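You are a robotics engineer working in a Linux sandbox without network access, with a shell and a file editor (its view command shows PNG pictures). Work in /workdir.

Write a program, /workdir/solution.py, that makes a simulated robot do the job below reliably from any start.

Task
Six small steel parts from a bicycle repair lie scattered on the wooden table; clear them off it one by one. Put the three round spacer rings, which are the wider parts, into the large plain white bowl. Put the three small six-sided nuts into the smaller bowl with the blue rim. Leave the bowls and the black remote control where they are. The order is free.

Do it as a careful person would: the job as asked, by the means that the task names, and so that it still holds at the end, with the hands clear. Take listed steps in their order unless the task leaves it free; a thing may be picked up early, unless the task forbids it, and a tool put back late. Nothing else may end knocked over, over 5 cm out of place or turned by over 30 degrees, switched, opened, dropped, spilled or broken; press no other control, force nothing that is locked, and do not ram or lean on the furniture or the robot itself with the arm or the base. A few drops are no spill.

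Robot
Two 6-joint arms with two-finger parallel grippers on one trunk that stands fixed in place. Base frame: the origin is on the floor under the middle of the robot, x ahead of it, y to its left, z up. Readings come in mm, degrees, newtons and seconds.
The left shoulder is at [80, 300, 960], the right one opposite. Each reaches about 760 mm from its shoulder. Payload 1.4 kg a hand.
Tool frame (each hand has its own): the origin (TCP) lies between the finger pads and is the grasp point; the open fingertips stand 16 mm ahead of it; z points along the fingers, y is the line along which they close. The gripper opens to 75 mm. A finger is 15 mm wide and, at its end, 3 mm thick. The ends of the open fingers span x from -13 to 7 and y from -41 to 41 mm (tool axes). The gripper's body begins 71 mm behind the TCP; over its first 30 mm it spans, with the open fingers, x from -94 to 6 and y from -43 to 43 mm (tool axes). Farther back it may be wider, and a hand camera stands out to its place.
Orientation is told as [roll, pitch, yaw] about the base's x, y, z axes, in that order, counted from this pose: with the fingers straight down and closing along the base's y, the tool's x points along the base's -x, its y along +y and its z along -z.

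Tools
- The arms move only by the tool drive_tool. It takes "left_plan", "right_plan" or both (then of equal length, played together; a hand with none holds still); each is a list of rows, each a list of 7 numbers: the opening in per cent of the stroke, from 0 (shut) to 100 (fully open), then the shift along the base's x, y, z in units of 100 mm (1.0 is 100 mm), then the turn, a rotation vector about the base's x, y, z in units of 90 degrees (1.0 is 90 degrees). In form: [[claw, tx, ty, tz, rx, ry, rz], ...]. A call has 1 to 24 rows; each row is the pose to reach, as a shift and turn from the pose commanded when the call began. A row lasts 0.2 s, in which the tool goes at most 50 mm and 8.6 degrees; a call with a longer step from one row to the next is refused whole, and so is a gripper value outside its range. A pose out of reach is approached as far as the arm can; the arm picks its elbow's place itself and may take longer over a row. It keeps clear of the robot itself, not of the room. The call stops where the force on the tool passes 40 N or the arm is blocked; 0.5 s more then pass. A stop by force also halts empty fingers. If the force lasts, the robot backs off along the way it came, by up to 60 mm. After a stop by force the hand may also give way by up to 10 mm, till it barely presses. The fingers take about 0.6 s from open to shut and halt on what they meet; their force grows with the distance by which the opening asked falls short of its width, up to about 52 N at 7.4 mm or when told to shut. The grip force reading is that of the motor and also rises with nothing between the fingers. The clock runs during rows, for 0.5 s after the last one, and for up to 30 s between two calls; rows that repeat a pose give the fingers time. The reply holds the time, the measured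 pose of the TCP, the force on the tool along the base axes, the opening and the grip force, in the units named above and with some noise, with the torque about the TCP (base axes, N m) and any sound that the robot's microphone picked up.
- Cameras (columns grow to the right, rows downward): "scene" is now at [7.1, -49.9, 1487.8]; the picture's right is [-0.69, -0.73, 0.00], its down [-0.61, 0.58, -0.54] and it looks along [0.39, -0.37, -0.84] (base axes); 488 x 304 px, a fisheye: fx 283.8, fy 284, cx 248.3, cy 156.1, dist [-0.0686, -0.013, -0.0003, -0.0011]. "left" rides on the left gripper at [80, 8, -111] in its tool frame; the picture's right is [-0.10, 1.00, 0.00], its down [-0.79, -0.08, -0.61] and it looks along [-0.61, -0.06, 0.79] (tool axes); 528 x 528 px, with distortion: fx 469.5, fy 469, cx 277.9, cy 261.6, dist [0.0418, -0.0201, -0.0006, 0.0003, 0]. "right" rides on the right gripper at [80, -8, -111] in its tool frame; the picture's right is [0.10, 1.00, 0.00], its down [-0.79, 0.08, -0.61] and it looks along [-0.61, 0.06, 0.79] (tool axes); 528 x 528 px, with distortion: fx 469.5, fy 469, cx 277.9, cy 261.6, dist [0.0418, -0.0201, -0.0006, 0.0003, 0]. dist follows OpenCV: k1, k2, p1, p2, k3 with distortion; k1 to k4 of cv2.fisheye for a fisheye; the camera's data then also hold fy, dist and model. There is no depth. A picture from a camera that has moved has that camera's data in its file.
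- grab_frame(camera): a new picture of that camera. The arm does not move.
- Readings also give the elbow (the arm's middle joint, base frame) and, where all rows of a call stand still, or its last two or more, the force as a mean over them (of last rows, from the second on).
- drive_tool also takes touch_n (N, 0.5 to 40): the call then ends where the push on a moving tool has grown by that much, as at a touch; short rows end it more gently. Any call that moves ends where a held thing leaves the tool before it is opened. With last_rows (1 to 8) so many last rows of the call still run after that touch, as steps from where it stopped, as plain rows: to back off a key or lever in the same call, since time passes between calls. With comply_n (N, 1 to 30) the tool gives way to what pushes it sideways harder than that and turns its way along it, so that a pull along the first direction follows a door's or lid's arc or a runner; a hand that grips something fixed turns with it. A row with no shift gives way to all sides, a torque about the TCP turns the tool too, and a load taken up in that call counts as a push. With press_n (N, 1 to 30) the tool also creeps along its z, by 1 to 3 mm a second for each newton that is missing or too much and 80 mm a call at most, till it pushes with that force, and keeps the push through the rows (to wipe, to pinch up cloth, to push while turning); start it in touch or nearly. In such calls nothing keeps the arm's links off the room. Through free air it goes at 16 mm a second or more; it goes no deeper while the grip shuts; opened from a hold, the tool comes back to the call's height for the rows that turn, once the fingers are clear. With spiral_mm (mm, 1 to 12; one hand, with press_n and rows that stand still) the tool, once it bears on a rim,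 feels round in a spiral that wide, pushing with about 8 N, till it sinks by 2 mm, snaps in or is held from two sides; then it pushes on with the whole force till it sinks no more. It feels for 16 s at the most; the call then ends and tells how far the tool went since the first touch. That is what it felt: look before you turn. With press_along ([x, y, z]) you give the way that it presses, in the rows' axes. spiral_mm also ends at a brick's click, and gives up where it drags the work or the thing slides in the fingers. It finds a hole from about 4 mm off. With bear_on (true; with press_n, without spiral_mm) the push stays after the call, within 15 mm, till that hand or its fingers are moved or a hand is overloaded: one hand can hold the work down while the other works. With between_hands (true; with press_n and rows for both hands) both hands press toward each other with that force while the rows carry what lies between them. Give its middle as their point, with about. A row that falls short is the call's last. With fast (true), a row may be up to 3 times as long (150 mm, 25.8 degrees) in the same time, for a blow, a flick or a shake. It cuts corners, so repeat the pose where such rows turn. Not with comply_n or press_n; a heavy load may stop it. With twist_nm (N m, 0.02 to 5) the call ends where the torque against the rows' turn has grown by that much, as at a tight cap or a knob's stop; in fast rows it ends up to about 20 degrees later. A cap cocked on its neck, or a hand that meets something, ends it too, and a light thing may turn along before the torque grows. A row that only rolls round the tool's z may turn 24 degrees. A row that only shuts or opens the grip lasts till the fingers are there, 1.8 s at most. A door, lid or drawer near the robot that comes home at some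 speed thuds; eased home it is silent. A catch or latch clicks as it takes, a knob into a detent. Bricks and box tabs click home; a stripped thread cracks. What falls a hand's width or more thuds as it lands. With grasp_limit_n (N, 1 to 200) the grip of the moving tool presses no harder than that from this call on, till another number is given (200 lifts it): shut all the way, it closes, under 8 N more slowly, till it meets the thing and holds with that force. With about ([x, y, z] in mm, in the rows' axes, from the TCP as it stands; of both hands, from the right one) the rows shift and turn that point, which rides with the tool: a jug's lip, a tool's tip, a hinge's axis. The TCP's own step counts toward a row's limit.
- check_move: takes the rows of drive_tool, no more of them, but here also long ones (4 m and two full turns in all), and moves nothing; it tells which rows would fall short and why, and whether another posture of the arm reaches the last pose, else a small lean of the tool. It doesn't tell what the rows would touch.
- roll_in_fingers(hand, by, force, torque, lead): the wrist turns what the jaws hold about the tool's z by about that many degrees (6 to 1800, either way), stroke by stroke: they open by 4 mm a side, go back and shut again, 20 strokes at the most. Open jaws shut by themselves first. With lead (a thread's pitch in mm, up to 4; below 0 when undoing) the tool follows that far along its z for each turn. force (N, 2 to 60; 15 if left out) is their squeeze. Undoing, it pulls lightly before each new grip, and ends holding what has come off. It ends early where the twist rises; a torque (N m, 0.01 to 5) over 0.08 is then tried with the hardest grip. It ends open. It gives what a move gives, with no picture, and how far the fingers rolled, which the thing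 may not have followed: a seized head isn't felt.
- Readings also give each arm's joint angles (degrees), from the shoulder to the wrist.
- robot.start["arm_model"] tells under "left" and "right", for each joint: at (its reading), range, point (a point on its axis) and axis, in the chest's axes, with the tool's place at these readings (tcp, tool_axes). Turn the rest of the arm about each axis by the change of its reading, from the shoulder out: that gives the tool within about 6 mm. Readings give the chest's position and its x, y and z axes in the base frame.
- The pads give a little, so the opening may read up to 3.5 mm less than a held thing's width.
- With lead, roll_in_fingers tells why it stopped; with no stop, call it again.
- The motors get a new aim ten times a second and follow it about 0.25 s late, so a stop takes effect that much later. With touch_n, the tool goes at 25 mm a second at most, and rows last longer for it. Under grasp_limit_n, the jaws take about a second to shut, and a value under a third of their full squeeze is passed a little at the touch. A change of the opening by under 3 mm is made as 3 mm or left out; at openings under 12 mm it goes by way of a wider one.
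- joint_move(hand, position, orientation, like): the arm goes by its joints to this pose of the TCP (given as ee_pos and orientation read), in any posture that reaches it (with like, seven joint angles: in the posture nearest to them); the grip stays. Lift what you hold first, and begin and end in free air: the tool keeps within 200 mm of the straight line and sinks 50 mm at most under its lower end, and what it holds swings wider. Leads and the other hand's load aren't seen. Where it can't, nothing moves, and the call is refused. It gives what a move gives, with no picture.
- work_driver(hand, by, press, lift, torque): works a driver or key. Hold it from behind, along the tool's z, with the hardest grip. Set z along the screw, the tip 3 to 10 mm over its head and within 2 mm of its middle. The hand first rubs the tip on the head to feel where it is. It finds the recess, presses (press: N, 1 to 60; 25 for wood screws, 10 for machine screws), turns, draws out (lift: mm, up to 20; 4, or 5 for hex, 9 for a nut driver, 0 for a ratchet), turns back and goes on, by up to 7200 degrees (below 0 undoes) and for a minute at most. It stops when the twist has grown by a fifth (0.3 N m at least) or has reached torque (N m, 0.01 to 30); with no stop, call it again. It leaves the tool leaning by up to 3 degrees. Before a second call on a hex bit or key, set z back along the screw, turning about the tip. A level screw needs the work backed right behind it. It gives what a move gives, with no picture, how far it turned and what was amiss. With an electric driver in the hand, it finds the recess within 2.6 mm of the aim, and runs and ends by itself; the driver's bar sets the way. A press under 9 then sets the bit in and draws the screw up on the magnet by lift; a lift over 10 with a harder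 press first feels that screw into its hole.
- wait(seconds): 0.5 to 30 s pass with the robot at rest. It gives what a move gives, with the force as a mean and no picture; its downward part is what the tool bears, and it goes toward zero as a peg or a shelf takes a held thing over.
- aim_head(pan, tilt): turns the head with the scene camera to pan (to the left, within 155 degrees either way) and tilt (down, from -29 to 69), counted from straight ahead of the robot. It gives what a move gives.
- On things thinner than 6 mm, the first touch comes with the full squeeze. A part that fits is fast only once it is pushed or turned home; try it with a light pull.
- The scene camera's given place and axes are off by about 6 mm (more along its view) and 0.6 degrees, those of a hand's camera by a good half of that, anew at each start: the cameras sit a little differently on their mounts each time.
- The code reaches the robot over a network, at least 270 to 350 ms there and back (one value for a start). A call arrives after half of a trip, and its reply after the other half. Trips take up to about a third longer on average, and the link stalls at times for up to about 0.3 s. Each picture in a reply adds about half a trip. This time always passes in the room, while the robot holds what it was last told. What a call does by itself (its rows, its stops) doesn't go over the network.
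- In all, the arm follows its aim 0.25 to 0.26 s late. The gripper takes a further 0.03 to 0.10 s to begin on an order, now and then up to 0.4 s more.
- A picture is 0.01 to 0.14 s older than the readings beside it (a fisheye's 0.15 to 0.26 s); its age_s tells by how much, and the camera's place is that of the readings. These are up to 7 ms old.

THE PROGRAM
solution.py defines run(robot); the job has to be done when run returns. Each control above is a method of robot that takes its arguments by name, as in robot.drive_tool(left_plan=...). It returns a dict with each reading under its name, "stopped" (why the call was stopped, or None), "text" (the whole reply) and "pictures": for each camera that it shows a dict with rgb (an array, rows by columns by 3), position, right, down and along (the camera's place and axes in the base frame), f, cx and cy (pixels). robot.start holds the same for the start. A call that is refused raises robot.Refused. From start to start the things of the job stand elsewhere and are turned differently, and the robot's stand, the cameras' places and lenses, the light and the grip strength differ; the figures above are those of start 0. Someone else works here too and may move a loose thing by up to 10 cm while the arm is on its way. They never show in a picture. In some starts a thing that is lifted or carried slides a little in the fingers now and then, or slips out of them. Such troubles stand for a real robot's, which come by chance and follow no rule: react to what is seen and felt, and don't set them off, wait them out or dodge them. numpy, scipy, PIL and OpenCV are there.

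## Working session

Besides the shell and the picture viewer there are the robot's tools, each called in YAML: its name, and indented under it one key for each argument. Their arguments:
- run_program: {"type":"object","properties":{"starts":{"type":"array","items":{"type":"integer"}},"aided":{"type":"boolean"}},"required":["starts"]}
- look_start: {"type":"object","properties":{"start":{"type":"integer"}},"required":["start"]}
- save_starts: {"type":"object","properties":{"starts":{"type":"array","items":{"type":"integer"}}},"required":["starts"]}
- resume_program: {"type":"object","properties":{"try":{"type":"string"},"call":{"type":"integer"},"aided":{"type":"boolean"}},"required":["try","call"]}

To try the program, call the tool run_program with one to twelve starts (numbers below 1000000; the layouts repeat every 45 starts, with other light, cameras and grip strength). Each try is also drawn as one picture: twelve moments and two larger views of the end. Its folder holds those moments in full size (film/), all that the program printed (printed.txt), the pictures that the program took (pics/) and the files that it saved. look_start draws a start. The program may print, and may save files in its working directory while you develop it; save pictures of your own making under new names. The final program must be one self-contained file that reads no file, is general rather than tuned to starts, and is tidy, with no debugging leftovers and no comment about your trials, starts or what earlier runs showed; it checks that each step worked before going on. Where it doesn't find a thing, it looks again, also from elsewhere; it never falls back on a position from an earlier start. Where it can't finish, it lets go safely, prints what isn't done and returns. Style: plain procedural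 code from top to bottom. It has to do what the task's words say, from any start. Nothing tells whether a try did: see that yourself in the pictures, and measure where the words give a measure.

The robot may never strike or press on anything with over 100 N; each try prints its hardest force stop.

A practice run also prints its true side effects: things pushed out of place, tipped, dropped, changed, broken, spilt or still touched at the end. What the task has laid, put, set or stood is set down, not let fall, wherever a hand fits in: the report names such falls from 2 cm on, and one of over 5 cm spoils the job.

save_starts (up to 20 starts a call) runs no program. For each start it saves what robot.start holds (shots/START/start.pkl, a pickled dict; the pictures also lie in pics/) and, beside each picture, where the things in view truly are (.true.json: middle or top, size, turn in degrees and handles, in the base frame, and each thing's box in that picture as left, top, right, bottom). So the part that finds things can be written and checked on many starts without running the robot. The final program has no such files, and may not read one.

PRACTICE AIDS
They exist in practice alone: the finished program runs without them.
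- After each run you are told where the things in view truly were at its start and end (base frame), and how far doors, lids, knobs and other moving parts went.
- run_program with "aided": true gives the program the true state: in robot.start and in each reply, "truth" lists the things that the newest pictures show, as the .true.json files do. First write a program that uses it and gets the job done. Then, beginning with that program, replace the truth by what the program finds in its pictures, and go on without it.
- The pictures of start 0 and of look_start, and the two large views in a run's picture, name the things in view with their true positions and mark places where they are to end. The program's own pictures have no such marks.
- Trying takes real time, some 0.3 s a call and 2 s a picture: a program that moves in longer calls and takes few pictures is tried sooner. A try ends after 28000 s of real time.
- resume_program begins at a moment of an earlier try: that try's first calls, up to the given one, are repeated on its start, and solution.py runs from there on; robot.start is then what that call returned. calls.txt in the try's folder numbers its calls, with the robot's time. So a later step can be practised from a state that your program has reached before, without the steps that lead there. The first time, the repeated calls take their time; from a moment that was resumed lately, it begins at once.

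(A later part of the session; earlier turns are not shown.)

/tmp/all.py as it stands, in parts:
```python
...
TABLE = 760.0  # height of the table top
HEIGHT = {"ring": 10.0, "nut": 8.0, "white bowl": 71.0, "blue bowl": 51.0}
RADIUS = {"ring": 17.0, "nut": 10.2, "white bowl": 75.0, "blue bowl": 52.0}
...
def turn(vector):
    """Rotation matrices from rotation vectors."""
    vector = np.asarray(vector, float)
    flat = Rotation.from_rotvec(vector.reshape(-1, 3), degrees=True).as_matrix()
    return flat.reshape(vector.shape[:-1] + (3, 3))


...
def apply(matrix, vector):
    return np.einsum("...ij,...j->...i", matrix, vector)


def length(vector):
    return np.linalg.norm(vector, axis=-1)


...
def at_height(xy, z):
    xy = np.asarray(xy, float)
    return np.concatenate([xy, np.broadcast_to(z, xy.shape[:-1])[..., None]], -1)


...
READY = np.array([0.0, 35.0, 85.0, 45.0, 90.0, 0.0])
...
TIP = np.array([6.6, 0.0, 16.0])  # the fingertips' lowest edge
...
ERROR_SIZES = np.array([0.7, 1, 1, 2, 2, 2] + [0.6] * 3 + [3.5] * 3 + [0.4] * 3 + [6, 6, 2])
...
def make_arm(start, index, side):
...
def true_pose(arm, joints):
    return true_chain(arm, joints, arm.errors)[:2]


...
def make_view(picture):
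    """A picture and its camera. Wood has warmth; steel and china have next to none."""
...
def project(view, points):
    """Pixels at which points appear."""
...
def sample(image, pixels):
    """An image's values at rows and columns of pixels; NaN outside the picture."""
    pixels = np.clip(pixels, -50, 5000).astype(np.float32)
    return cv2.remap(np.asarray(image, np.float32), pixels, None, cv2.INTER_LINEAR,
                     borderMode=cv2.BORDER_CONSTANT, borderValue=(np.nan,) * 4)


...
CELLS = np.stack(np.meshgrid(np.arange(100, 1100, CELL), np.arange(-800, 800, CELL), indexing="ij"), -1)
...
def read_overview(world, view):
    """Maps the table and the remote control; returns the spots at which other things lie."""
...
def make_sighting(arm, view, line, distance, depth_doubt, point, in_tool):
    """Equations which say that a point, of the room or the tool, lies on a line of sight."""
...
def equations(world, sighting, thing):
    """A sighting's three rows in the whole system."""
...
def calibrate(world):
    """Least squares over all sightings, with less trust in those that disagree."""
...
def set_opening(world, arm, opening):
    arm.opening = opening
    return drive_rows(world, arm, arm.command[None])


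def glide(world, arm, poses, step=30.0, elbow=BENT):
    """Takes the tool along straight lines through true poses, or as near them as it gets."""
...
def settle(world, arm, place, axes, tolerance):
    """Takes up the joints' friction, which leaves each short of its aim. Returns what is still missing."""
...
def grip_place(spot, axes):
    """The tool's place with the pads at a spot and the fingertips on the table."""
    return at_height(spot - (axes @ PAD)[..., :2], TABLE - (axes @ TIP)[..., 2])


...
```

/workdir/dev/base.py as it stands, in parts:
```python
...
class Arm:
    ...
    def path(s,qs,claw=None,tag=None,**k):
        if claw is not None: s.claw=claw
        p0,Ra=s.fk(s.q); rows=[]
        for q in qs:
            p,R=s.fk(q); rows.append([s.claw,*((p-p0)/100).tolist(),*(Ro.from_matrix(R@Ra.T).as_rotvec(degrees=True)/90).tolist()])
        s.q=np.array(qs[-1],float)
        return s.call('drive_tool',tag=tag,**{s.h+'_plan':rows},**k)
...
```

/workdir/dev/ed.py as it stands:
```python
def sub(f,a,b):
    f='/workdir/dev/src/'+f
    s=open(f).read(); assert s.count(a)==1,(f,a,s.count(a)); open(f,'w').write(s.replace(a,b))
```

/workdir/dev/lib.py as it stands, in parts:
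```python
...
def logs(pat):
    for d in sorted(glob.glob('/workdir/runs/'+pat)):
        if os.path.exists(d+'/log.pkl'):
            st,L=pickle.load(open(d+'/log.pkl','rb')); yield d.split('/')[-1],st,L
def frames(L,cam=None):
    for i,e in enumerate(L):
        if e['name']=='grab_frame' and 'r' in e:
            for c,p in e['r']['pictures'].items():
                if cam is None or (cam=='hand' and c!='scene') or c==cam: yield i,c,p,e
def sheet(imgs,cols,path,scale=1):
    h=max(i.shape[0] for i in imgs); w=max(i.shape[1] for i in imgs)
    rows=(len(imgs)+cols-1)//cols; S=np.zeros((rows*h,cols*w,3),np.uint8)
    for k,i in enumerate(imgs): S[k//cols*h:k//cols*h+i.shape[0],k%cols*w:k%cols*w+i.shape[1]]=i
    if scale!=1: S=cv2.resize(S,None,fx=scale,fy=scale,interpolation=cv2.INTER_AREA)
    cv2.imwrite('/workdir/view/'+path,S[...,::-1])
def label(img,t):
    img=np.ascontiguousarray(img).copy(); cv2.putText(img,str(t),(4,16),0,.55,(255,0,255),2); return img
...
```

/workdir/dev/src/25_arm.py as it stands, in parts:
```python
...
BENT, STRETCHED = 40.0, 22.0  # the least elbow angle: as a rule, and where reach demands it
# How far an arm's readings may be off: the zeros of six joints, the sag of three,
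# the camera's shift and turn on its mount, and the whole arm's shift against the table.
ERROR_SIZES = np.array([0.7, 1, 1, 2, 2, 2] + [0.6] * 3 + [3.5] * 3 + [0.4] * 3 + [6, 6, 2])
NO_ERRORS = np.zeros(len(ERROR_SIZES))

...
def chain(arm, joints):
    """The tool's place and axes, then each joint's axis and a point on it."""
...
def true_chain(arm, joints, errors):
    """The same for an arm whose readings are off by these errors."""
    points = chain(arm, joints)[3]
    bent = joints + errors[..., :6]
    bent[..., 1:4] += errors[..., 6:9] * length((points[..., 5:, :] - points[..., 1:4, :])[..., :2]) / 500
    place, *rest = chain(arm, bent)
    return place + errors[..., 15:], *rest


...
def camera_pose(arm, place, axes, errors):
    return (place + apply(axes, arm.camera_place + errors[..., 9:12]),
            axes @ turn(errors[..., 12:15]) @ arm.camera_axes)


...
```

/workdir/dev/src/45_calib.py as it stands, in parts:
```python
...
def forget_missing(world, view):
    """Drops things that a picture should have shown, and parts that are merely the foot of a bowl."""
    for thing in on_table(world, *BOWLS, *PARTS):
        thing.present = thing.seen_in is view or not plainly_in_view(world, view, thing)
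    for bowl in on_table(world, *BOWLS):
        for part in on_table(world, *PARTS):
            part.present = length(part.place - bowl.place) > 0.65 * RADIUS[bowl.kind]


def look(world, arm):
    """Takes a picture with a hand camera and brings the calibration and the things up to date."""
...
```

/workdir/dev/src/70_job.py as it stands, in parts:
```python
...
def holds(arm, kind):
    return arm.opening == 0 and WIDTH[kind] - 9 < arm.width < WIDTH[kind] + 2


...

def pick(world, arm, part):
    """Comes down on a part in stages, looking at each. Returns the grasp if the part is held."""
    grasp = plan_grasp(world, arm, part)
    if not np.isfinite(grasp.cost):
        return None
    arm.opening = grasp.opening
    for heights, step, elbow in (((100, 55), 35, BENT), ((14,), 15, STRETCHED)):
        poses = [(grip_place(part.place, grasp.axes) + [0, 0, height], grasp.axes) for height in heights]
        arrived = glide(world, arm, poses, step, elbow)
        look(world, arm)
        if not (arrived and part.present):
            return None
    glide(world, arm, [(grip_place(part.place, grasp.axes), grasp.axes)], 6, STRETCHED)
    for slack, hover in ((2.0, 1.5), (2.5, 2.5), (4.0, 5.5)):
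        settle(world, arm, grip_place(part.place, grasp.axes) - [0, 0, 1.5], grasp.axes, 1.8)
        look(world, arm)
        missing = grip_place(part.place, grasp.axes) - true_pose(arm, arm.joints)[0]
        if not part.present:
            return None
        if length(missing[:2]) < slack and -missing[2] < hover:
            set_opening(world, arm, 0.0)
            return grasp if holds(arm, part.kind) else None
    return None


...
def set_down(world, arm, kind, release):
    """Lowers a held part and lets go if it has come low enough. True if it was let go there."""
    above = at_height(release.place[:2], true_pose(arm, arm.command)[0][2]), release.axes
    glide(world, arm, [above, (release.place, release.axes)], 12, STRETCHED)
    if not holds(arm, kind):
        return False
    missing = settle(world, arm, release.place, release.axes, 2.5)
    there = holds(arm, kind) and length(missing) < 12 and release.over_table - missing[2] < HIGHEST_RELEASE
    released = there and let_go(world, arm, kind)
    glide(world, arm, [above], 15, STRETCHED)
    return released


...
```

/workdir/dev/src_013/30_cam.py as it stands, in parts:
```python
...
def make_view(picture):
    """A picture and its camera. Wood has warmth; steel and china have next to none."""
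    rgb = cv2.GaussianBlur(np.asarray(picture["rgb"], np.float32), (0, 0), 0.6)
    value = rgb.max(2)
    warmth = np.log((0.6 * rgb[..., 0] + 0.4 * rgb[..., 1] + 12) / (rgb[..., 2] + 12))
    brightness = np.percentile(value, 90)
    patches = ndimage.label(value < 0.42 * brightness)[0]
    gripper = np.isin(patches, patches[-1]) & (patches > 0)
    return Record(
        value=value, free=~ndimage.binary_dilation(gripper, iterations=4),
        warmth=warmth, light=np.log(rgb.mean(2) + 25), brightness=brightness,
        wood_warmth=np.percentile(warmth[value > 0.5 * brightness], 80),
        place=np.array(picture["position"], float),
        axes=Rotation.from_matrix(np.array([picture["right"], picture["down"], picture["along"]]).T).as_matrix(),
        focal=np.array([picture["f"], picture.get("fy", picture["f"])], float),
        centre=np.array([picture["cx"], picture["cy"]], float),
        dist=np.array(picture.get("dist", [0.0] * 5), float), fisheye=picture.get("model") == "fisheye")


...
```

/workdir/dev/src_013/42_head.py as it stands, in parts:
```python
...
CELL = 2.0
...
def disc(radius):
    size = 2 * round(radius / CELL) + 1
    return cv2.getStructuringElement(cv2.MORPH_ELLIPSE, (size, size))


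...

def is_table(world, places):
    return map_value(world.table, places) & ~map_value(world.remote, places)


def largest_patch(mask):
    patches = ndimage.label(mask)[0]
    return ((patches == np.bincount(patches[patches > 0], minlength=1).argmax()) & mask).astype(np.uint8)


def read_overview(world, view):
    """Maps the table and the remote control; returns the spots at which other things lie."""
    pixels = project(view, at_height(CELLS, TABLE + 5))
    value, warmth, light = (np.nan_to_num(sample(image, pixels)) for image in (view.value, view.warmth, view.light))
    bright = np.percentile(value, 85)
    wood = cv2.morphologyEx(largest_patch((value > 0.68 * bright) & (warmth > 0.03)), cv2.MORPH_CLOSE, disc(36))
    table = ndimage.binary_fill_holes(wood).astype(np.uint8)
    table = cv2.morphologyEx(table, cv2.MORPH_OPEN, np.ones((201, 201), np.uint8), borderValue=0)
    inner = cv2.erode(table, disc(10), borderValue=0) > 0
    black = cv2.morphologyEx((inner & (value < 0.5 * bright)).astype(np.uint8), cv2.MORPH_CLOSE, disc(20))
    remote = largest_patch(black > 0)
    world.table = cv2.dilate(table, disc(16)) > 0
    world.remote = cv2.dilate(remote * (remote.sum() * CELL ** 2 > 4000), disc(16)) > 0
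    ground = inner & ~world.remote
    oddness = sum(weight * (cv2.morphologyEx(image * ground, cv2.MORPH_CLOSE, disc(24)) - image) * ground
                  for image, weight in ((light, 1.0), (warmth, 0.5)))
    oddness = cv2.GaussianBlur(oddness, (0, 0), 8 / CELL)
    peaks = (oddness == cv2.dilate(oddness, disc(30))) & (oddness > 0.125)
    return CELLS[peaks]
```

```bash
cd /workdir/dev; export OMP_NUM_THREADS=1 OPENBLAS_NUM_THREADS=1; cat > t_model.py <<'EOF'
from lib import *
import lib
from multiprocessing import Pool
BASE=lib.ERROR_SIZES.copy(); TC=lib.true_chain
def variant(name):
    extra={'base':[], 'tilt':[0.7,0.7], 'gain':[1.0]*5, 'both':[0.7,0.7]+[1.0]*5}[name]
    lib.ERROR_SIZES=np.r_[BASE,extra]; lib.NO_ERRORS=np.zeros(len(lib.ERROR_SIZES))
    def tc(arm,joints,errors):
        e=np.array(errors[...,:18])
        if name in('gain','both'):
            g=errors[...,-5:]; e=np.array(np.broadcast_to(e,np.broadcast_shapes(e.shape,joints.shape[:-1]+(18,))))
            e[...,:5]+=g*(joints[...,:5]-READY[:5])/100
        place,axes,a,p=TC(arm,joints,e)
        if name in('tilt','both'):
            T=turn(at_height(errors[...,18:20],0.0)); c=np.array([500,arm.point[0,1]*0.5,TABLE])
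            place=apply(T,place-c)+c; axes=T@axes
        return place,axes,a,p
    lib.true_chain=tc
def solve(a):
    f,name,touch=a; variant(name)
    st,S,shuts=pickle.load(open(f,'rb'))
    arms=[lib.make_arm(st,i,s) for i,s in enumerate(('right','left'))]
    w=Record(arms=arms,things=[],sightings=[]); out=[]; shuts=list(shuts)
    for k,s in enumerate(S):
        arm=arms[s['arm']]
        while s['thing'] is not None and s['thing']>=len(w.things): w.things.append(Record(index=len(w.things)))
        x=lib.make_sighting(arm,Record(joints=s['joints']),*s['args']); x.thing=None if s['thing'] is None else w.things[s['thing']]; x.kind=s['kind']
        w.sightings.append(x)
        if k<60 or k+1==len(S) or S[k+1]['call']!=s['call']: lib.calibrate(w)
        nextcall=S[k+1]['call'] if k+1<len(S) else 1e9
        while shuts and shuts[0]['call']<nextcall:
            h=shuts.pop(0); a=arms[h['arm']]
            if h['shut']:
                pl,ax=lib.true_pose(a,h['joints']); out.append((h['joints'][0],(pl+ax@TIP)[2]-TABLE))
    res=np.array([length(lib.equations(w,s,s.thing)@w.unknowns-s.value) for s in w.sightings if s.kind!='tip'])
    return np.array(out),res,[a.errors[18:] for a in arms]
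if __name__=='__main__':
    files=sorted(glob.glob('cache/*.pkl'))
    for name in sys.argv[1:]:
        R=Pool(2).map(solve,[(f,name,False) for f in files],1)
        T=np.vstack([r[0] for r in R]); res=np.concatenate([r[1] for r in R])
        np.set_printoptions(precision=2)
        print(name,'tip by j1',[(lo,round(T[(T[:,0]>lo)&(T[:,0]<=lo+15),1].mean(),2),round(T[(T[:,0]>lo)&(T[:,0]<=lo+15),1].std(),2)) for lo in (-15,0,15,30,45)],'all sd %.2f max %.1f'%(T[:,1].std(),T[:,1].max()),'res',np.percentile(res,[50,90,99]))
        if name!='base':
            for f,r in zip(files,R): print('   ',f[-7:-4],*r[2])
EOF
time python3 t_model.py base tilt gain both 2>&1 | sed 's/np.float64//g'
```

```text
base tip by j1 [(-15, (-0.42), (0.41)), (0, (-0.64), (0.55)), (15, (0.01), (0.5)), (30, (0.89), (0.93)), (45, (2.34), (0.71))] all sd 1.02 max 3.8 res [0.95 2.14 3.91]
tilt tip by j1 [(-15, (0.04), (0.59)), (0, (-0.15), (0.72)), (15, (-0.2), (0.68)), (30, (0.61), (0.79)), (45, (1.26), (0.49))] all sd 0.82 max 2.3 res [0.91 2.02 3.75]
    135 [-0.39 -0.25] [0.16 0.35]
    140 [-0.33 -0.17] [0.34 0.02]
    144 [-0.68  0.35] [-0.26 -0.39]
    151 [-0.53 -1.39] [0.67 0.2 ]
    159 [-0.78 -0.61] [0.47 0.34]
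    162 [-0.18 -0.74] [ 0.77 -0.48]
    165 [ 0.11 -0.32] [0.2  0.35]
    169 [-0.47 -0.05] [ 0.44 -0.15]
    170 [-0.57 -0.7 ] [ 0.43 -0.29]
    183 [-0.13 -0.56] [-0.06 -0.04]
    192 [-0.41  0.1 ] [0.23 0.05]
    195 [-0.56  0.3 ] [ 0.08 -0.2 ]
gain tip by j1 [(-15, (0.05), (0.36)), (0, (-0.08), (0.71)), (15, (0.46), (0.58)), (30, (1.18), (1.13)), (45, (2.25), (0.89))] all sd 1.01 max 4.2 res [0.87 2.05 3.73]
    135 [ 0.14  0.71  0.18 -0.57 -0.28] [-0.38 -0.07 -0.12 -0.98  0.47]
    140 [-0.74  0.88  0.41 -1.13  0.11] [ 0.36  0.59  0.29 -0.44 -0.51]
    144 [ 1.02  0.59  0.24 -0.52  0.5 ] [-0.18  0.47  0.22 -0.61 -0.01]
    151 [-0.74  0.88  0.43 -0.49 -0.66] [ 0.62  0.29  0.   -0.69  1.27]
    159 [ 0.35  0.46 -0.15 -1.32 -0.45] [ 0.61  0.39  0.23 -0.76 -0.03]
    162 [-0.24  1.03  0.39 -0.11 -0.64] [-0.26  1.05  0.33 -0.38 -0.01]
    165 [ 0.34  0.93  0.22 -0.92 -1.  ] [-0.25 -0.03 -0.42 -1.32  0.15]
    169 [ 0.74  0.27  0.45 -0.32 -0.11] [-0.15  0.65  0.24 -0.32  0.48]
    170 [-0.28  1.14  0.34 -1.1  -0.42] [-0.29  0.03 -0.1  -0.82 -0.11]
    183 [-0.02  0.5  -0.14 -0.61 -0.21] [-0.56  0.04 -0.65 -0.63  0.89]
    192 [ 0.58  0.9   0.38 -0.68  0.58] [-0.18  0.42  0.46 -0.31  0.71]
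    195 [ 0.73  0.53 -0.01 -0.88  0.67] [-0.52  0.84  0.26 -0.33  0.23]
both tip by j1 [(-15, (0.34), (0.57)), (0, (0.25), (0.72)), (15, (0.15), (0.68)), (30, (0.67), (0.88)), (45, (1.47), (0.81))] all sd 0.81 max 2.9 res [0.85 1.9  3.59]
    135 [-0.41 -0.35  0.49  0.8   0.31 -0.6  -0.43] [ 0.08  0.24 -0.4  -0.14 -0.1  -0.91  0.51]
    140 [-0.25  0.   -0.87  0.73  0.41 -1.02  0.07] [ 0.35 -0.01 -0.01  0.67  0.21 -0.31 -0.48]
    144 [-0.57 -0.03  1.17  0.63  0.33 -0.38  0.3 ] [-0.39 -0.36 -0.1   0.66  0.17 -0.61 -0.  ]
    151 [-0.44 -1.3  -0.57  0.78  0.09 -0.45 -0.33] [ 0.63  0.01  0.36 -0.04 -0.09 -0.49  1.13]
    159 [-0.58 -0.62  0.41  0.43  0.01 -0.97 -0.52] [ 0.29  0.27  0.27  0.31  0.18 -0.68 -0.05]
    162 [-0.25 -0.66 -0.21  0.43  0.13 -0.57 -0.65] [ 0.82 -0.35 -0.43  0.6   0.   -0.51  0.02]
    165 [-0.15 -0.67  0.8   1.11  0.27 -1.02 -1.02] [ 0.01  0.12 -0.34 -0.05 -0.45 -1.28  0.14]
    169 [-0.46 -0.41  0.67  0.23  0.57 -0.12 -0.2 ] [ 0.4   0.   -0.4   0.43  0.29 -0.1   0.42]
    170 [-0.43 -0.61 -0.41  0.91  0.18 -1.01 -0.17] [ 0.47 -0.26 -0.51 -0.04 -0.15 -0.75 -0.1 ]
    183 [-0.27 -0.67  0.3   0.76  0.08 -0.64 -0.16] [-0.17 -0.   -0.69  0.18 -0.58 -0.53  0.92]
    192 [-0.36 -0.13  0.66  0.96  0.51 -0.58  0.56] [ 0.01  0.02 -0.27  0.41  0.51 -0.17  0.65]
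    195 [-0.52 -0.05  0.59  0.54  0.14 -0.76  0.29] [ 0.06 -0.   -0.81  0.75  0.23 -0.29  0.25]
real	0m7.838s
user	0m13.217s
sys	0m0.458s
```

```bash
cd /workdir; cp -r dev/src dev/src_016; python3 - <<'EOF'
import sys; sys.path.insert(0,'/workdir/dev')
from ed import sub
sub('25_arm.py','''# the camera's shift and turn on its mount, and the whole arm's shift against the table.
ERROR_SIZES = np.array([0.7, 1, 1, 2, 2, 2] + [0.6] * 3 + [3.5] * 3 + [0.4] * 3 + [6, 6, 2])
''','''# the camera's shift and turn on its mount, and the whole arm's shift and lean against the table.
ERROR_SIZES = np.array([0.7, 1, 1, 2, 2, 2] + [0.6] * 3 + [3.5] * 3 + [0.4] * 3 + [6, 6, 2] + [0.7] * 2)
LEAN_ABOUT = np.array([500.0, 0.0, TABLE])
''')
sub('25_arm.py','''    place, *rest = chain(arm, bent)
    return place + errors[..., 15:], *rest
''','''    place, axes, *rest = chain(arm, bent)
    lean = turn(at_height(errors[..., 18:], 0.0))
    return apply(lean, place - LEAN_ABOUT) + LEAN_ABOUT + errors[..., 15:18], lean @ axes, *rest
''')
sub('45_calib.py','''and parts that are merely the foot of a bowl."""''','''and parts that are only a glint under a bowl's rim."""''')
sub('45_calib.py','> 0.65 * RADIUS[bowl.kind]','> 0.9 * RADIUS[bowl.kind]')
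sub('70_job.py','''    glide(world, arm, [(grip_place(part.place, grasp.axes), grasp.axes)], 6, STRETCHED)
    for slack, hover in ((2.0, 1.5), (2.5, 2.5), (4.0, 5.5)):
        settle(world, arm, grip_place(part.place, grasp.axes) - [0, 0, 1.5], grasp.axes, 1.8)
        look(world, arm)
        missing = grip_place(part.place, grasp.axes) - true_pose(arm, arm.joints)[0]
        if not part.present:
            return None
        if length(missing[:2]) < slack and -missing[2] < hover:
            set_opening(world, arm, 0.0)
            return grasp if holds(arm, part.kind) else None
    return None
''','''    goal = grip_place(part.place, grasp.axes)
    glide(world, arm, [(goal, grasp.axes)], 6, STRETCHED)
    for slack in (2.0, 2.5, 3.0, 3.5):
        settle(world, arm, goal - [0, 0, 1.5], grasp.axes, 1.8)
        look(world, arm)
        goal, hover = grip_place_by_touch(arm, part, grasp.axes)
        if not part.present or hover > 6:
            return None
        missing = length((goal - true_pose(arm, arm.joints)[0])[:2])
        if missing < slack and hover < 2 * slack - 2.5:
            set_opening(world, arm, 0.0)
            return grasp if holds(arm, part.kind) else None
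        if missing > 3:  # too far to slide on the table
            glide(world, arm, [(goal + [0, 0, 14], grasp.axes)], 6, STRETCHED)
            glide(world, arm, [(goal, grasp.axes)], 6, STRETCHED)
    return None
''')
sub('70_job.py','''def pick(world, arm, part):''','''def grip_place_by_touch(arm, part, grasp_axes):
    """The tool's place for a grip, with the fingertips down on the table, and how high they seem to hover.

    The table is that much higher than reckoned, so the part lies that much nearer along its line of sight.
    """
    place, axes = true_pose(arm, arm.joints)
    camera = camera_pose(arm, place, axes, arm.errors)[0]
    hover = max((place + axes @ TIP)[2] - TABLE, 0.0)
    spot = part.place + (camera[:2] - part.place) * hover / (camera[2] - TABLE - HEIGHT[part.kind])
    return grip_place(spot, grasp_axes) + [0, 0, hover], hover


def pick(world, arm, part):''')
sub('70_job.py','''    above = at_height(release.place[:2], true_pose(arm, arm.command)[0][2]), release.axes
    glide(world, arm, [above, (release.place, release.axes)], 12, STRETCHED)
''','''    glide(world, arm, [(at_height(release.place[:2], true_pose(arm, arm.command)[0][2]), release.axes)])
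    above = true_pose(arm, arm.command)
    glide(world, arm, [(release.place, release.axes)], 12, STRETCHED)
''')
EOF
cd dev; export OMP_NUM_THREADS=1 OPENBLAS_NUM_THREADS=1; cat > t_burn.py <<'EOF'
from lib import *
import lib
def burnt(p,gain):
    q=dict(p); q['rgb']=np.clip(((p['rgb']/255.)**2.2*gain)**(1/2.2)*255,0,255).round().astype(np.uint8); return q
P=[]
for name,st,L in logs('01[46]*'):
    P.append((name[-3:],next(p for i,c,p,e in frames(L,'scene'))))
pickle.dump(P,open('/tmp/overviews.pkl','wb'))
for n,p in P:
    v=make_view(p); px=project(v,at_height(CELLS,TABLE+5)); rgb=np.nan_to_num(sample(p['rgb'],px))
    w=Record(); read_overview(w,v)
    if n=='205': w.table=(CELLS[...,0]>540)&(np.abs(CELLS[...,1]+30)<440)
    t=rgb[w.table]; f=rgb[~w.table&(rgb.max(2)>0)]
    print(n,'table',np.median(t,0),np.percentile(t.max(1),[5,95]),'floor',np.median(f,0),np.percentile(f.max(1),[75,90]))
EOF
python3 t_burn.py
```

```text
135 table [243.2 233.3 202.2] [142.2 255. ] floor [80.7 72.6 66.6] [128.8 173.4]
136 table [238.1 219.5 172.6] [132.9 244.4] floor [79.4 67.9 56.8] [113.  151.1]
137 table [228.1 208.2 161.7] [128.8 235.5] floor [64.2 58.8 51. ] [ 87.7 115.2]
139 table [214.  184.  135.2] [116.2 222.2] floor [57.4 50.6 43.5] [ 83.4 112.1]
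140 table [228.7 204.1 157.7] [130.9 235.9] floor [69.7 56.9 47.7] [106.6 140.3]
144 table [224.8 208.4 166.7] [127.6 232.9] floor [66.  59.  53.6] [100.8 136.3]
146 table [252.8 234.4 191.3] [142.2 255. ] floor [77.6 68.2 60.2] [115.2 147.7]
148 table [233.4 219.4 194.6] [149. 239.] floor [75.  66.3 62.3] [102.9 131.9]
151 table [249.1 236.9 203.9] [142.8 255. ] floor [86.8 80.5 74.2] [119.8 152.3]
155 table [253.9 224.9 177.2] [144.6 255. ] floor [82.  68.4 58.9] [122.6 160.9]
158 table [227.3 219.2 187.8] [142.3 234.8] floor [72.9 66.7 60.3] [105.8 137.8]
159 table [214.5 202.4 167. ] [124.5 222.8] floor [64.3 59.2 52.8] [102.5 144.9]
170 table [253.6 232.8 187.8] [150.7 255. ] floor [83.8 70.8 60.1] [117.9 152. ]
175 table [233.3 217.8 179.2] [112.7 244. ] floor [73.  66.4 59.3] [104.3 144.8]
176 table [238.7 211.2 168.1] [114.9 253.4] floor [72.7 66.6 62.4] [104.4 133.5]
177 table [254.5 250.  211.2] [150.3 255. ] floor [71.4 68.  63.7] [ 98.2 136.4]
178 table [221.7 202.  166.6] [122.2 230.9] floor [64.4 58.4 55. ] [102.1 142.4]
183 table [243.7 225.3 189.4] [134.6 251.5] floor [78.1 66.3 59.1] [115.  148.4]
192 table [248.7 239.2 204.7] [142.1 255. ] floor [75.9 72.1 69.5] [110.8 142.9]
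195 table [217.4 208.4 173.1] [124.2 225.9] floor [75.2 66.3 58.4] [112.9 157.4]
198 table [184.  169.  137.3] [ 91.4 191.8] floor [47.7 44.3 42.1] [70.  97.3]
199 table [250.2 227.5 182.6] [140.6 255. ] floor [79.4 68.  58.5] [111.9 149.1]
205 table [254.7 254.7 254.5] [252.9 255. ] floor [174.6 145.8 113.7] [244.2 254.9]
212 table [254.3 251.7 198.2] [165. 255.] floor [92.4 82.  66. ] [125.4 163.6]
```

```bash
cd /workdir/dev; export OMP_NUM_THREADS=1 OPENBLAS_NUM_THREADS=1; python3 - <<'EOF'
import sys; sys.path.insert(0,'/workdir/dev')
from ed import sub
sub('30_cam.py','''        value=value, free=''','''        value=value, whiteness=rgb.min(2), free=''')
s=open('/workdir/dev/src/42_head.py').read()
a=s.index('def read_overview')
s=s[:a]+'''def map_table(world, view):
    """Maps the table and the remote control on it. Overexposure can turn the table's wood white."""
    value, whiteness, warmth = (on_map(view, image) for image in (view.value, view.whiteness, view.warmth))
    wood = (whiteness > 0.68 * np.percentile(whiteness, 85)) & ((warmth > 0.03) | (whiteness > 240))
    wood = cv2.morphologyEx(wood.astype(np.uint8), cv2.MORPH_OPEN, disc(8))
    wood = cv2.morphologyEx(largest_patch(wood > 0), cv2.MORPH_CLOSE, disc(36))
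    table = ndimage.binary_fill_holes(wood).astype(np.uint8)
    table = cv2.morphologyEx(table, cv2.MORPH_OPEN, np.ones((201, 201), np.uint8), borderValue=0)
    inner = cv2.erode(table, disc(10), borderValue=0) > 0
    black = (inner & (value < 0.5 * np.percentile(value, 85))).astype(np.uint8)
    remote = largest_patch(cv2.morphologyEx(black, cv2.MORPH_CLOSE, disc(20)) > 0)
    world.table = cv2.dilate(table, disc(16)) > 0
    world.remote = cv2.dilate(remote * (remote.sum() * CELL ** 2 > 4000), disc(16)) > 0
    return inner & ~world.remote


def odd_spots(view, ground):
    """Spots that are darker or colder than the ground around them."""
    oddness = 0.0
    for image, weight in ((on_map(view, view.light), 1.0), (on_map(view, view.warmth), 0.5)):
        oddness += weight * (cv2.morphologyEx(image * ground, cv2.MORPH_CLOSE, disc(24)) - image) * ground
    oddness = cv2.GaussianBlur(oddness, (0, 0), 8 / CELL)
    return CELLS[(oddness == cv2.dilate(oddness, disc(30))) & (oddness > 0.125)], oddness
'''
s=s.replace('''def is_table(''','''def on_map(view, image):
    return np.nan_to_num(sample(image, project(view, at_height(CELLS, TABLE + 5))))


def is_table(''')
open('/workdir/dev/src/42_head.py','w').write(s)
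EOF
cat > t_burn.py <<'EOF'
from lib import *
ns={}; exec(''.join(open(f).read() for f in sorted(glob.glob('/workdir/dev/src_016/*.py'))),ns)
def burnt(p,gain):
    q=dict(p); q['rgb']=np.clip(((p['rgb']/255.)**2.2*gain)**(1/2.2)*255,0,255).round().astype(np.uint8); return q
P=pickle.load(open('/tmp/overviews.pkl','rb')); ims=[]
for n,p in P:
    w0=Record(); s0=ns['read_overview'](w0,ns['make_view'](p)); out=[]
    for g in (0.5,1,2,3,5):
        w=Record(); v=make_view(burnt(p,g)); ground=map_table(w,v); s,o=odd_spots(v,ground)
        out.append('+%3d -%3d rem %3d sp %2d p50/90 %.3f %.3f'%((w.table&~w0.table).sum()/250,(w0.table&~w.table).sum()/250,w.remote.sum()/25,len(s),*np.percentile(o[ground],[50,90])) if ground.any() else 'NONE')
        if (n=='205' and g==1) or (n in('177','212','151') and g in(2,3,5)) or (n in ('139','195') and g==1):
            im=np.nan_to_num(sample(burnt(p,g)['rgb'],project(v,at_height(CELLS,TABLE+5)))).astype(np.uint8)
            cv2.drawContours(im,cv2.findContours((w.table&~w.remote).astype(np.uint8),cv2.RETR_LIST,1)[0],-1,(0,160,0),2)
            for x in s: cv2.circle(im,tuple(((x-CELLS[0,0])/CELL)[::-1].astype(int)),14,(255,0,0),2)
            ims.append(label(im[::-1,::-1],n+' x%g'%g))
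    print(n,len(s0),' | '.join(out))
    if n=='205':
        v=make_view(p); s,o=odd_spots(v,map_table(w,v)); pk=(o==cv2.dilate(o,disc(30)))&(o>0.01); print([(c.tolist(),round(float(x),3)) for c,x in zip(CELLS[pk],o[pk])])
sheet(ims,3,'show.png',0.55)
EOF
python3 t_burn.py
```

```text
135 8 +  0 -  3 rem 149 sp  8 p50/90 0.027 0.048 | +  0 -  3 rem 149 sp  8 p50/90 0.028 0.049 | +  0 -  2 rem 130 sp  7 p50/90 0.000 0.026 | +  7 -  0 rem   0 sp  5 p50/90 0.000 0.003 | +259 -  0 rem   0 sp 21 p50/90 0.000 0.059
136 8 +  0 -  6 rem 155 sp  8 p50/90 0.037 0.058 | +  0 -  6 rem 155 sp  8 p50/90 0.038 0.060 | +  0 -  6 rem 142 sp  8 p50/90 0.032 0.054 | +  0 -  1 rem 132 sp  6 p50/90 0.000 0.021 | +  5 -  0 rem   0 sp  4 p50/90 0.000 0.001
137 10 +  0 - 11 rem 154 sp  8 p50/90 0.038 0.057 | +  0 - 11 rem 154 sp  9 p50/90 0.039 0.059 | +  0 - 11 rem 144 sp  8 p50/90 0.036 0.058 | +  0 -  7 rem 137 sp  5 p50/90 0.003 0.036 | +  3 -  0 rem 127 sp  4 p50/90 0.000 0.000
139 9 +  0 -  2 rem 166 sp  9 p50/90 0.043 0.066 | +  0 -  2 rem 166 sp  9 p50/90 0.045 0.069 | +  0 -  1 rem 159 sp  8 p50/90 0.044 0.063 | +  0 -  1 rem 155 sp  8 p50/90 0.043 0.064 | +  3 -  0 rem 147 sp  7 p50/90 0.000 0.027
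140 9 +  0 -  7 rem 150 sp  9 p50/90 0.035 0.056 | +  0 -  7 rem 150 sp  9 p50/90 0.037 0.058 | +  0 -  7 rem 139 sp  9 p50/90 0.034 0.056 | +  0 -  5 rem 125 sp  9 p50/90 0.008 0.040 | +  3 -  0 rem   0 sp  4 p50/90 0.000 0.006
144 8 +  0 -  5 rem 160 sp  8 p50/90 0.040 0.060 | +  0 -  5 rem 160 sp  8 p50/90 0.042 0.062 | +  0 -  6 rem 150 sp  7 p50/90 0.037 0.059 | +  2 -  1 rem 141 sp  6 p50/90 0.000 0.027 | + 68 -  0 rem 128 sp  6 p50/90 0.000 0.016
146 9 +  0 -  6 rem 154 sp  9 p50/90 0.035 0.053 | +  0 -  6 rem 154 sp  9 p50/90 0.036 0.055 | +  0 -  5 rem 138 sp  9 p50/90 0.006 0.039 | +  0 -  0 rem 120 sp  5 p50/90 0.000 0.003 | +  4 -  0 rem   0 sp  3 p50/90 0.000 0.001
148 8 +  0 -  4 rem 154 sp  8 p50/90 0.029 0.048 | +  0 -  4 rem 154 sp  8 p50/90 0.030 0.049 | +  0 -  3 rem 142 sp  4 p50/90 0.001 0.034 | +  1 -  0 rem 131 sp  2 p50/90 0.000 0.001 | + 39 -  0 rem   0 sp  5 p50/90 0.000 0.001
151 8 +  0 -  3 rem 164 sp  8 p50/90 0.030 0.047 | +  0 -  3 rem 164 sp  8 p50/90 0.030 0.049 | +  0 -  2 rem 151 sp  5 p50/90 0.000 0.022 | + 68 -  0 rem 142 sp  6 p50/90 0.000 0.022 | +182 -  0 rem 114 sp 11 p50/90 0.000 0.033
155 9 +  0 -  7 rem 152 sp  9 p50/90 0.033 0.053 | +  0 -  7 rem 152 sp  9 p50/90 0.034 0.054 | +  0 -  7 rem 133 sp  6 p50/90 0.023 0.049 | +  0 -  1 rem   0 sp  6 p50/90 0.000 0.017 | +  8 -  0 rem   0 sp  5 p50/90 0.000 0.001
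158 9 +  0 -  7 rem 149 sp  9 p50/90 0.032 0.051 | +  0 -  7 rem 149 sp  9 p50/90 0.033 0.053 | +  0 -  7 rem 139 sp  6 p50/90 0.008 0.045 | +  2 -  0 rem 128 sp  2 p50/90 0.000 0.005 | + 61 -  0 rem   0 sp  7 p50/90 0.000 0.006
159 8 +  0 -  4 rem 158 sp  8 p50/90 0.036 0.056 | +  0 -  4 rem 158 sp  8 p50/90 0.037 0.058 | +  0 -  5 rem 152 sp  8 p50/90 0.034 0.056 | +  2 -  2 rem 141 sp  6 p50/90 0.000 0.023 | + 81 -  0 rem   0 sp  9 p50/90 0.000 0.033
170 9 +  0 -  8 rem 153 sp  8 p50/90 0.036 0.055 | +  0 -  8 rem 153 sp  8 p50/90 0.037 0.056 | +  0 -  9 rem 140 sp  5 p50/90 0.010 0.047 | +  0 -  5 rem 130 sp  4 p50/90 0.000 0.008 | + 69 -  0 rem   0 sp  9 p50/90 0.000 0.019
175 17 +  0 -  8 rem 154 sp 17 p50/90 0.036 0.056 | +  0 -  8 rem 154 sp 17 p50/90 0.038 0.058 | +  0 -  8 rem 140 sp 17 p50/90 0.020 0.054 | + 16 -  1 rem 113 sp 15 p50/90 0.000 0.027 | + 85 -  0 rem   0 sp 13 p50/90 0.000 0.028
176 10 +  0 -  7 rem 155 sp  9 p50/90 0.045 0.066 | +  0 -  7 rem 155 sp  9 p50/90 0.046 0.068 | +  0 -  8 rem 144 sp  8 p50/90 0.038 0.061 | +  4 -  4 rem 137 sp  6 p50/90 0.000 0.038 | +115 -  1 rem   0 sp 14 p50/90 0.000 0.049
177 9 +  0 - 11 rem 151 sp  9 p50/90 0.032 0.053 | +  0 -  6 rem 151 sp  9 p50/90 0.033 0.054 | +  0 -  5 rem 139 sp  4 p50/90 0.000 0.012 | +  0 -  2 rem 131 sp  4 p50/90 0.000 0.000 | + 92 -  0 rem 118 sp  9 p50/90 0.000 0.016
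178 11 +  0 -  6 rem 150 sp  9 p50/90 0.039 0.060 | +  0 -  6 rem 150 sp 10 p50/90 0.040 0.062 | +  0 -  6 rem 142 sp  9 p50/90 0.037 0.059 | +  0 -  2 rem 135 sp  8 p50/90 0.000 0.030 | + 14 -  1 rem 106 sp  6 p50/90 0.000 0.000
183 8 +  0 -  4 rem 143 sp  8 p50/90 0.033 0.051 | +  0 -  4 rem 143 sp  8 p50/90 0.034 0.053 | +  0 -  3 rem 128 sp  6 p50/90 0.007 0.039 | +  1 -  0 rem 113 sp  2 p50/90 0.000 0.002 | + 62 -  0 rem   0 sp  6 p50/90 0.000 0.016
192 9 +  0 -  6 rem 163 sp  9 p50/90 0.037 0.057 | +  0 -  3 rem 163 sp  9 p50/90 0.038 0.059 | +  0 -  6 rem 153 sp  7 p50/90 0.000 0.017 | +  0 -  3 rem 148 sp  4 p50/90 0.000 0.000 | +106 -  0 rem 134 sp  7 p50/90 0.000 0.021
195 9 +  0 -  5 rem 167 sp  9 p50/90 0.035 0.057 | +  0 -  5 rem 167 sp  9 p50/90 0.036 0.059 | +  0 -  5 rem 158 sp  8 p50/90 0.028 0.053 | +  1 -  3 rem 147 sp  5 p50/90 0.000 0.015 | +  9 -  0 rem   0 sp  5 p50/90 0.000 0.002
198 9 +  1 -  0 rem 164 sp  9 p50/90 0.040 0.061 | +  1 -  0 rem 164 sp  9 p50/90 0.041 0.064 | +  1 -  0 rem 164 sp  9 p50/90 0.042 0.064 | +  0 -  1 rem 158 sp  7 p50/90 0.037 0.061 | +  0 -  2 rem 151 sp  5 p50/90 0.000 0.021
199 8 +  0 - 14 rem 161 sp  9 p50/90 0.038 0.056 | +  0 - 14 rem 161 sp  9 p50/90 0.039 0.058 | +  0 - 12 rem 150 sp  9 p50/90 0.020 0.049 | +  0 -  1 rem 143 sp  4 p50/90 0.000 0.005 | + 49 -  1 rem   0 sp  8 p50/90 0.000 0.014
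205 0 NONE | +584 -  0 rem 118 sp  3 p50/90 0.003 0.006 | +761 -  0 rem   0 sp  7 p50/90 0.000 0.052 | +803 -  0 rem   0 sp  2 p50/90 0.000 0.035 | +1260 -  0 rem 258 sp 31 p50/90 0.000 0.098
[([610.0, -26.0], 0.061), ([622.0, 108.0], 0.041), ([644.0, -388.0], 0.034), ([644.0, -256.0], 0.027), ([698.0, 190.0], 0.097), ([722.0, 40.0], 0.164), ([780.0, -336.0], 0.071), ([816.0, -214.0], 0.367), ([1066.0, 130.0], 0.351), ([1072.0, 270.0], 0.032)]
212 9 +  0 -  8 rem 147 sp  9 p50/90 0.035 0.054 | +  0 -  8 rem 146 sp  9 p50/90 0.036 0.056 | +  0 -  6 rem 131 sp  5 p50/90 0.001 0.032 | +  0 -  2 rem 115 sp  2 p50/90 0.000 0.001 | +147 -  2 rem   0 sp 12 p50/90 0.000 0.048
```

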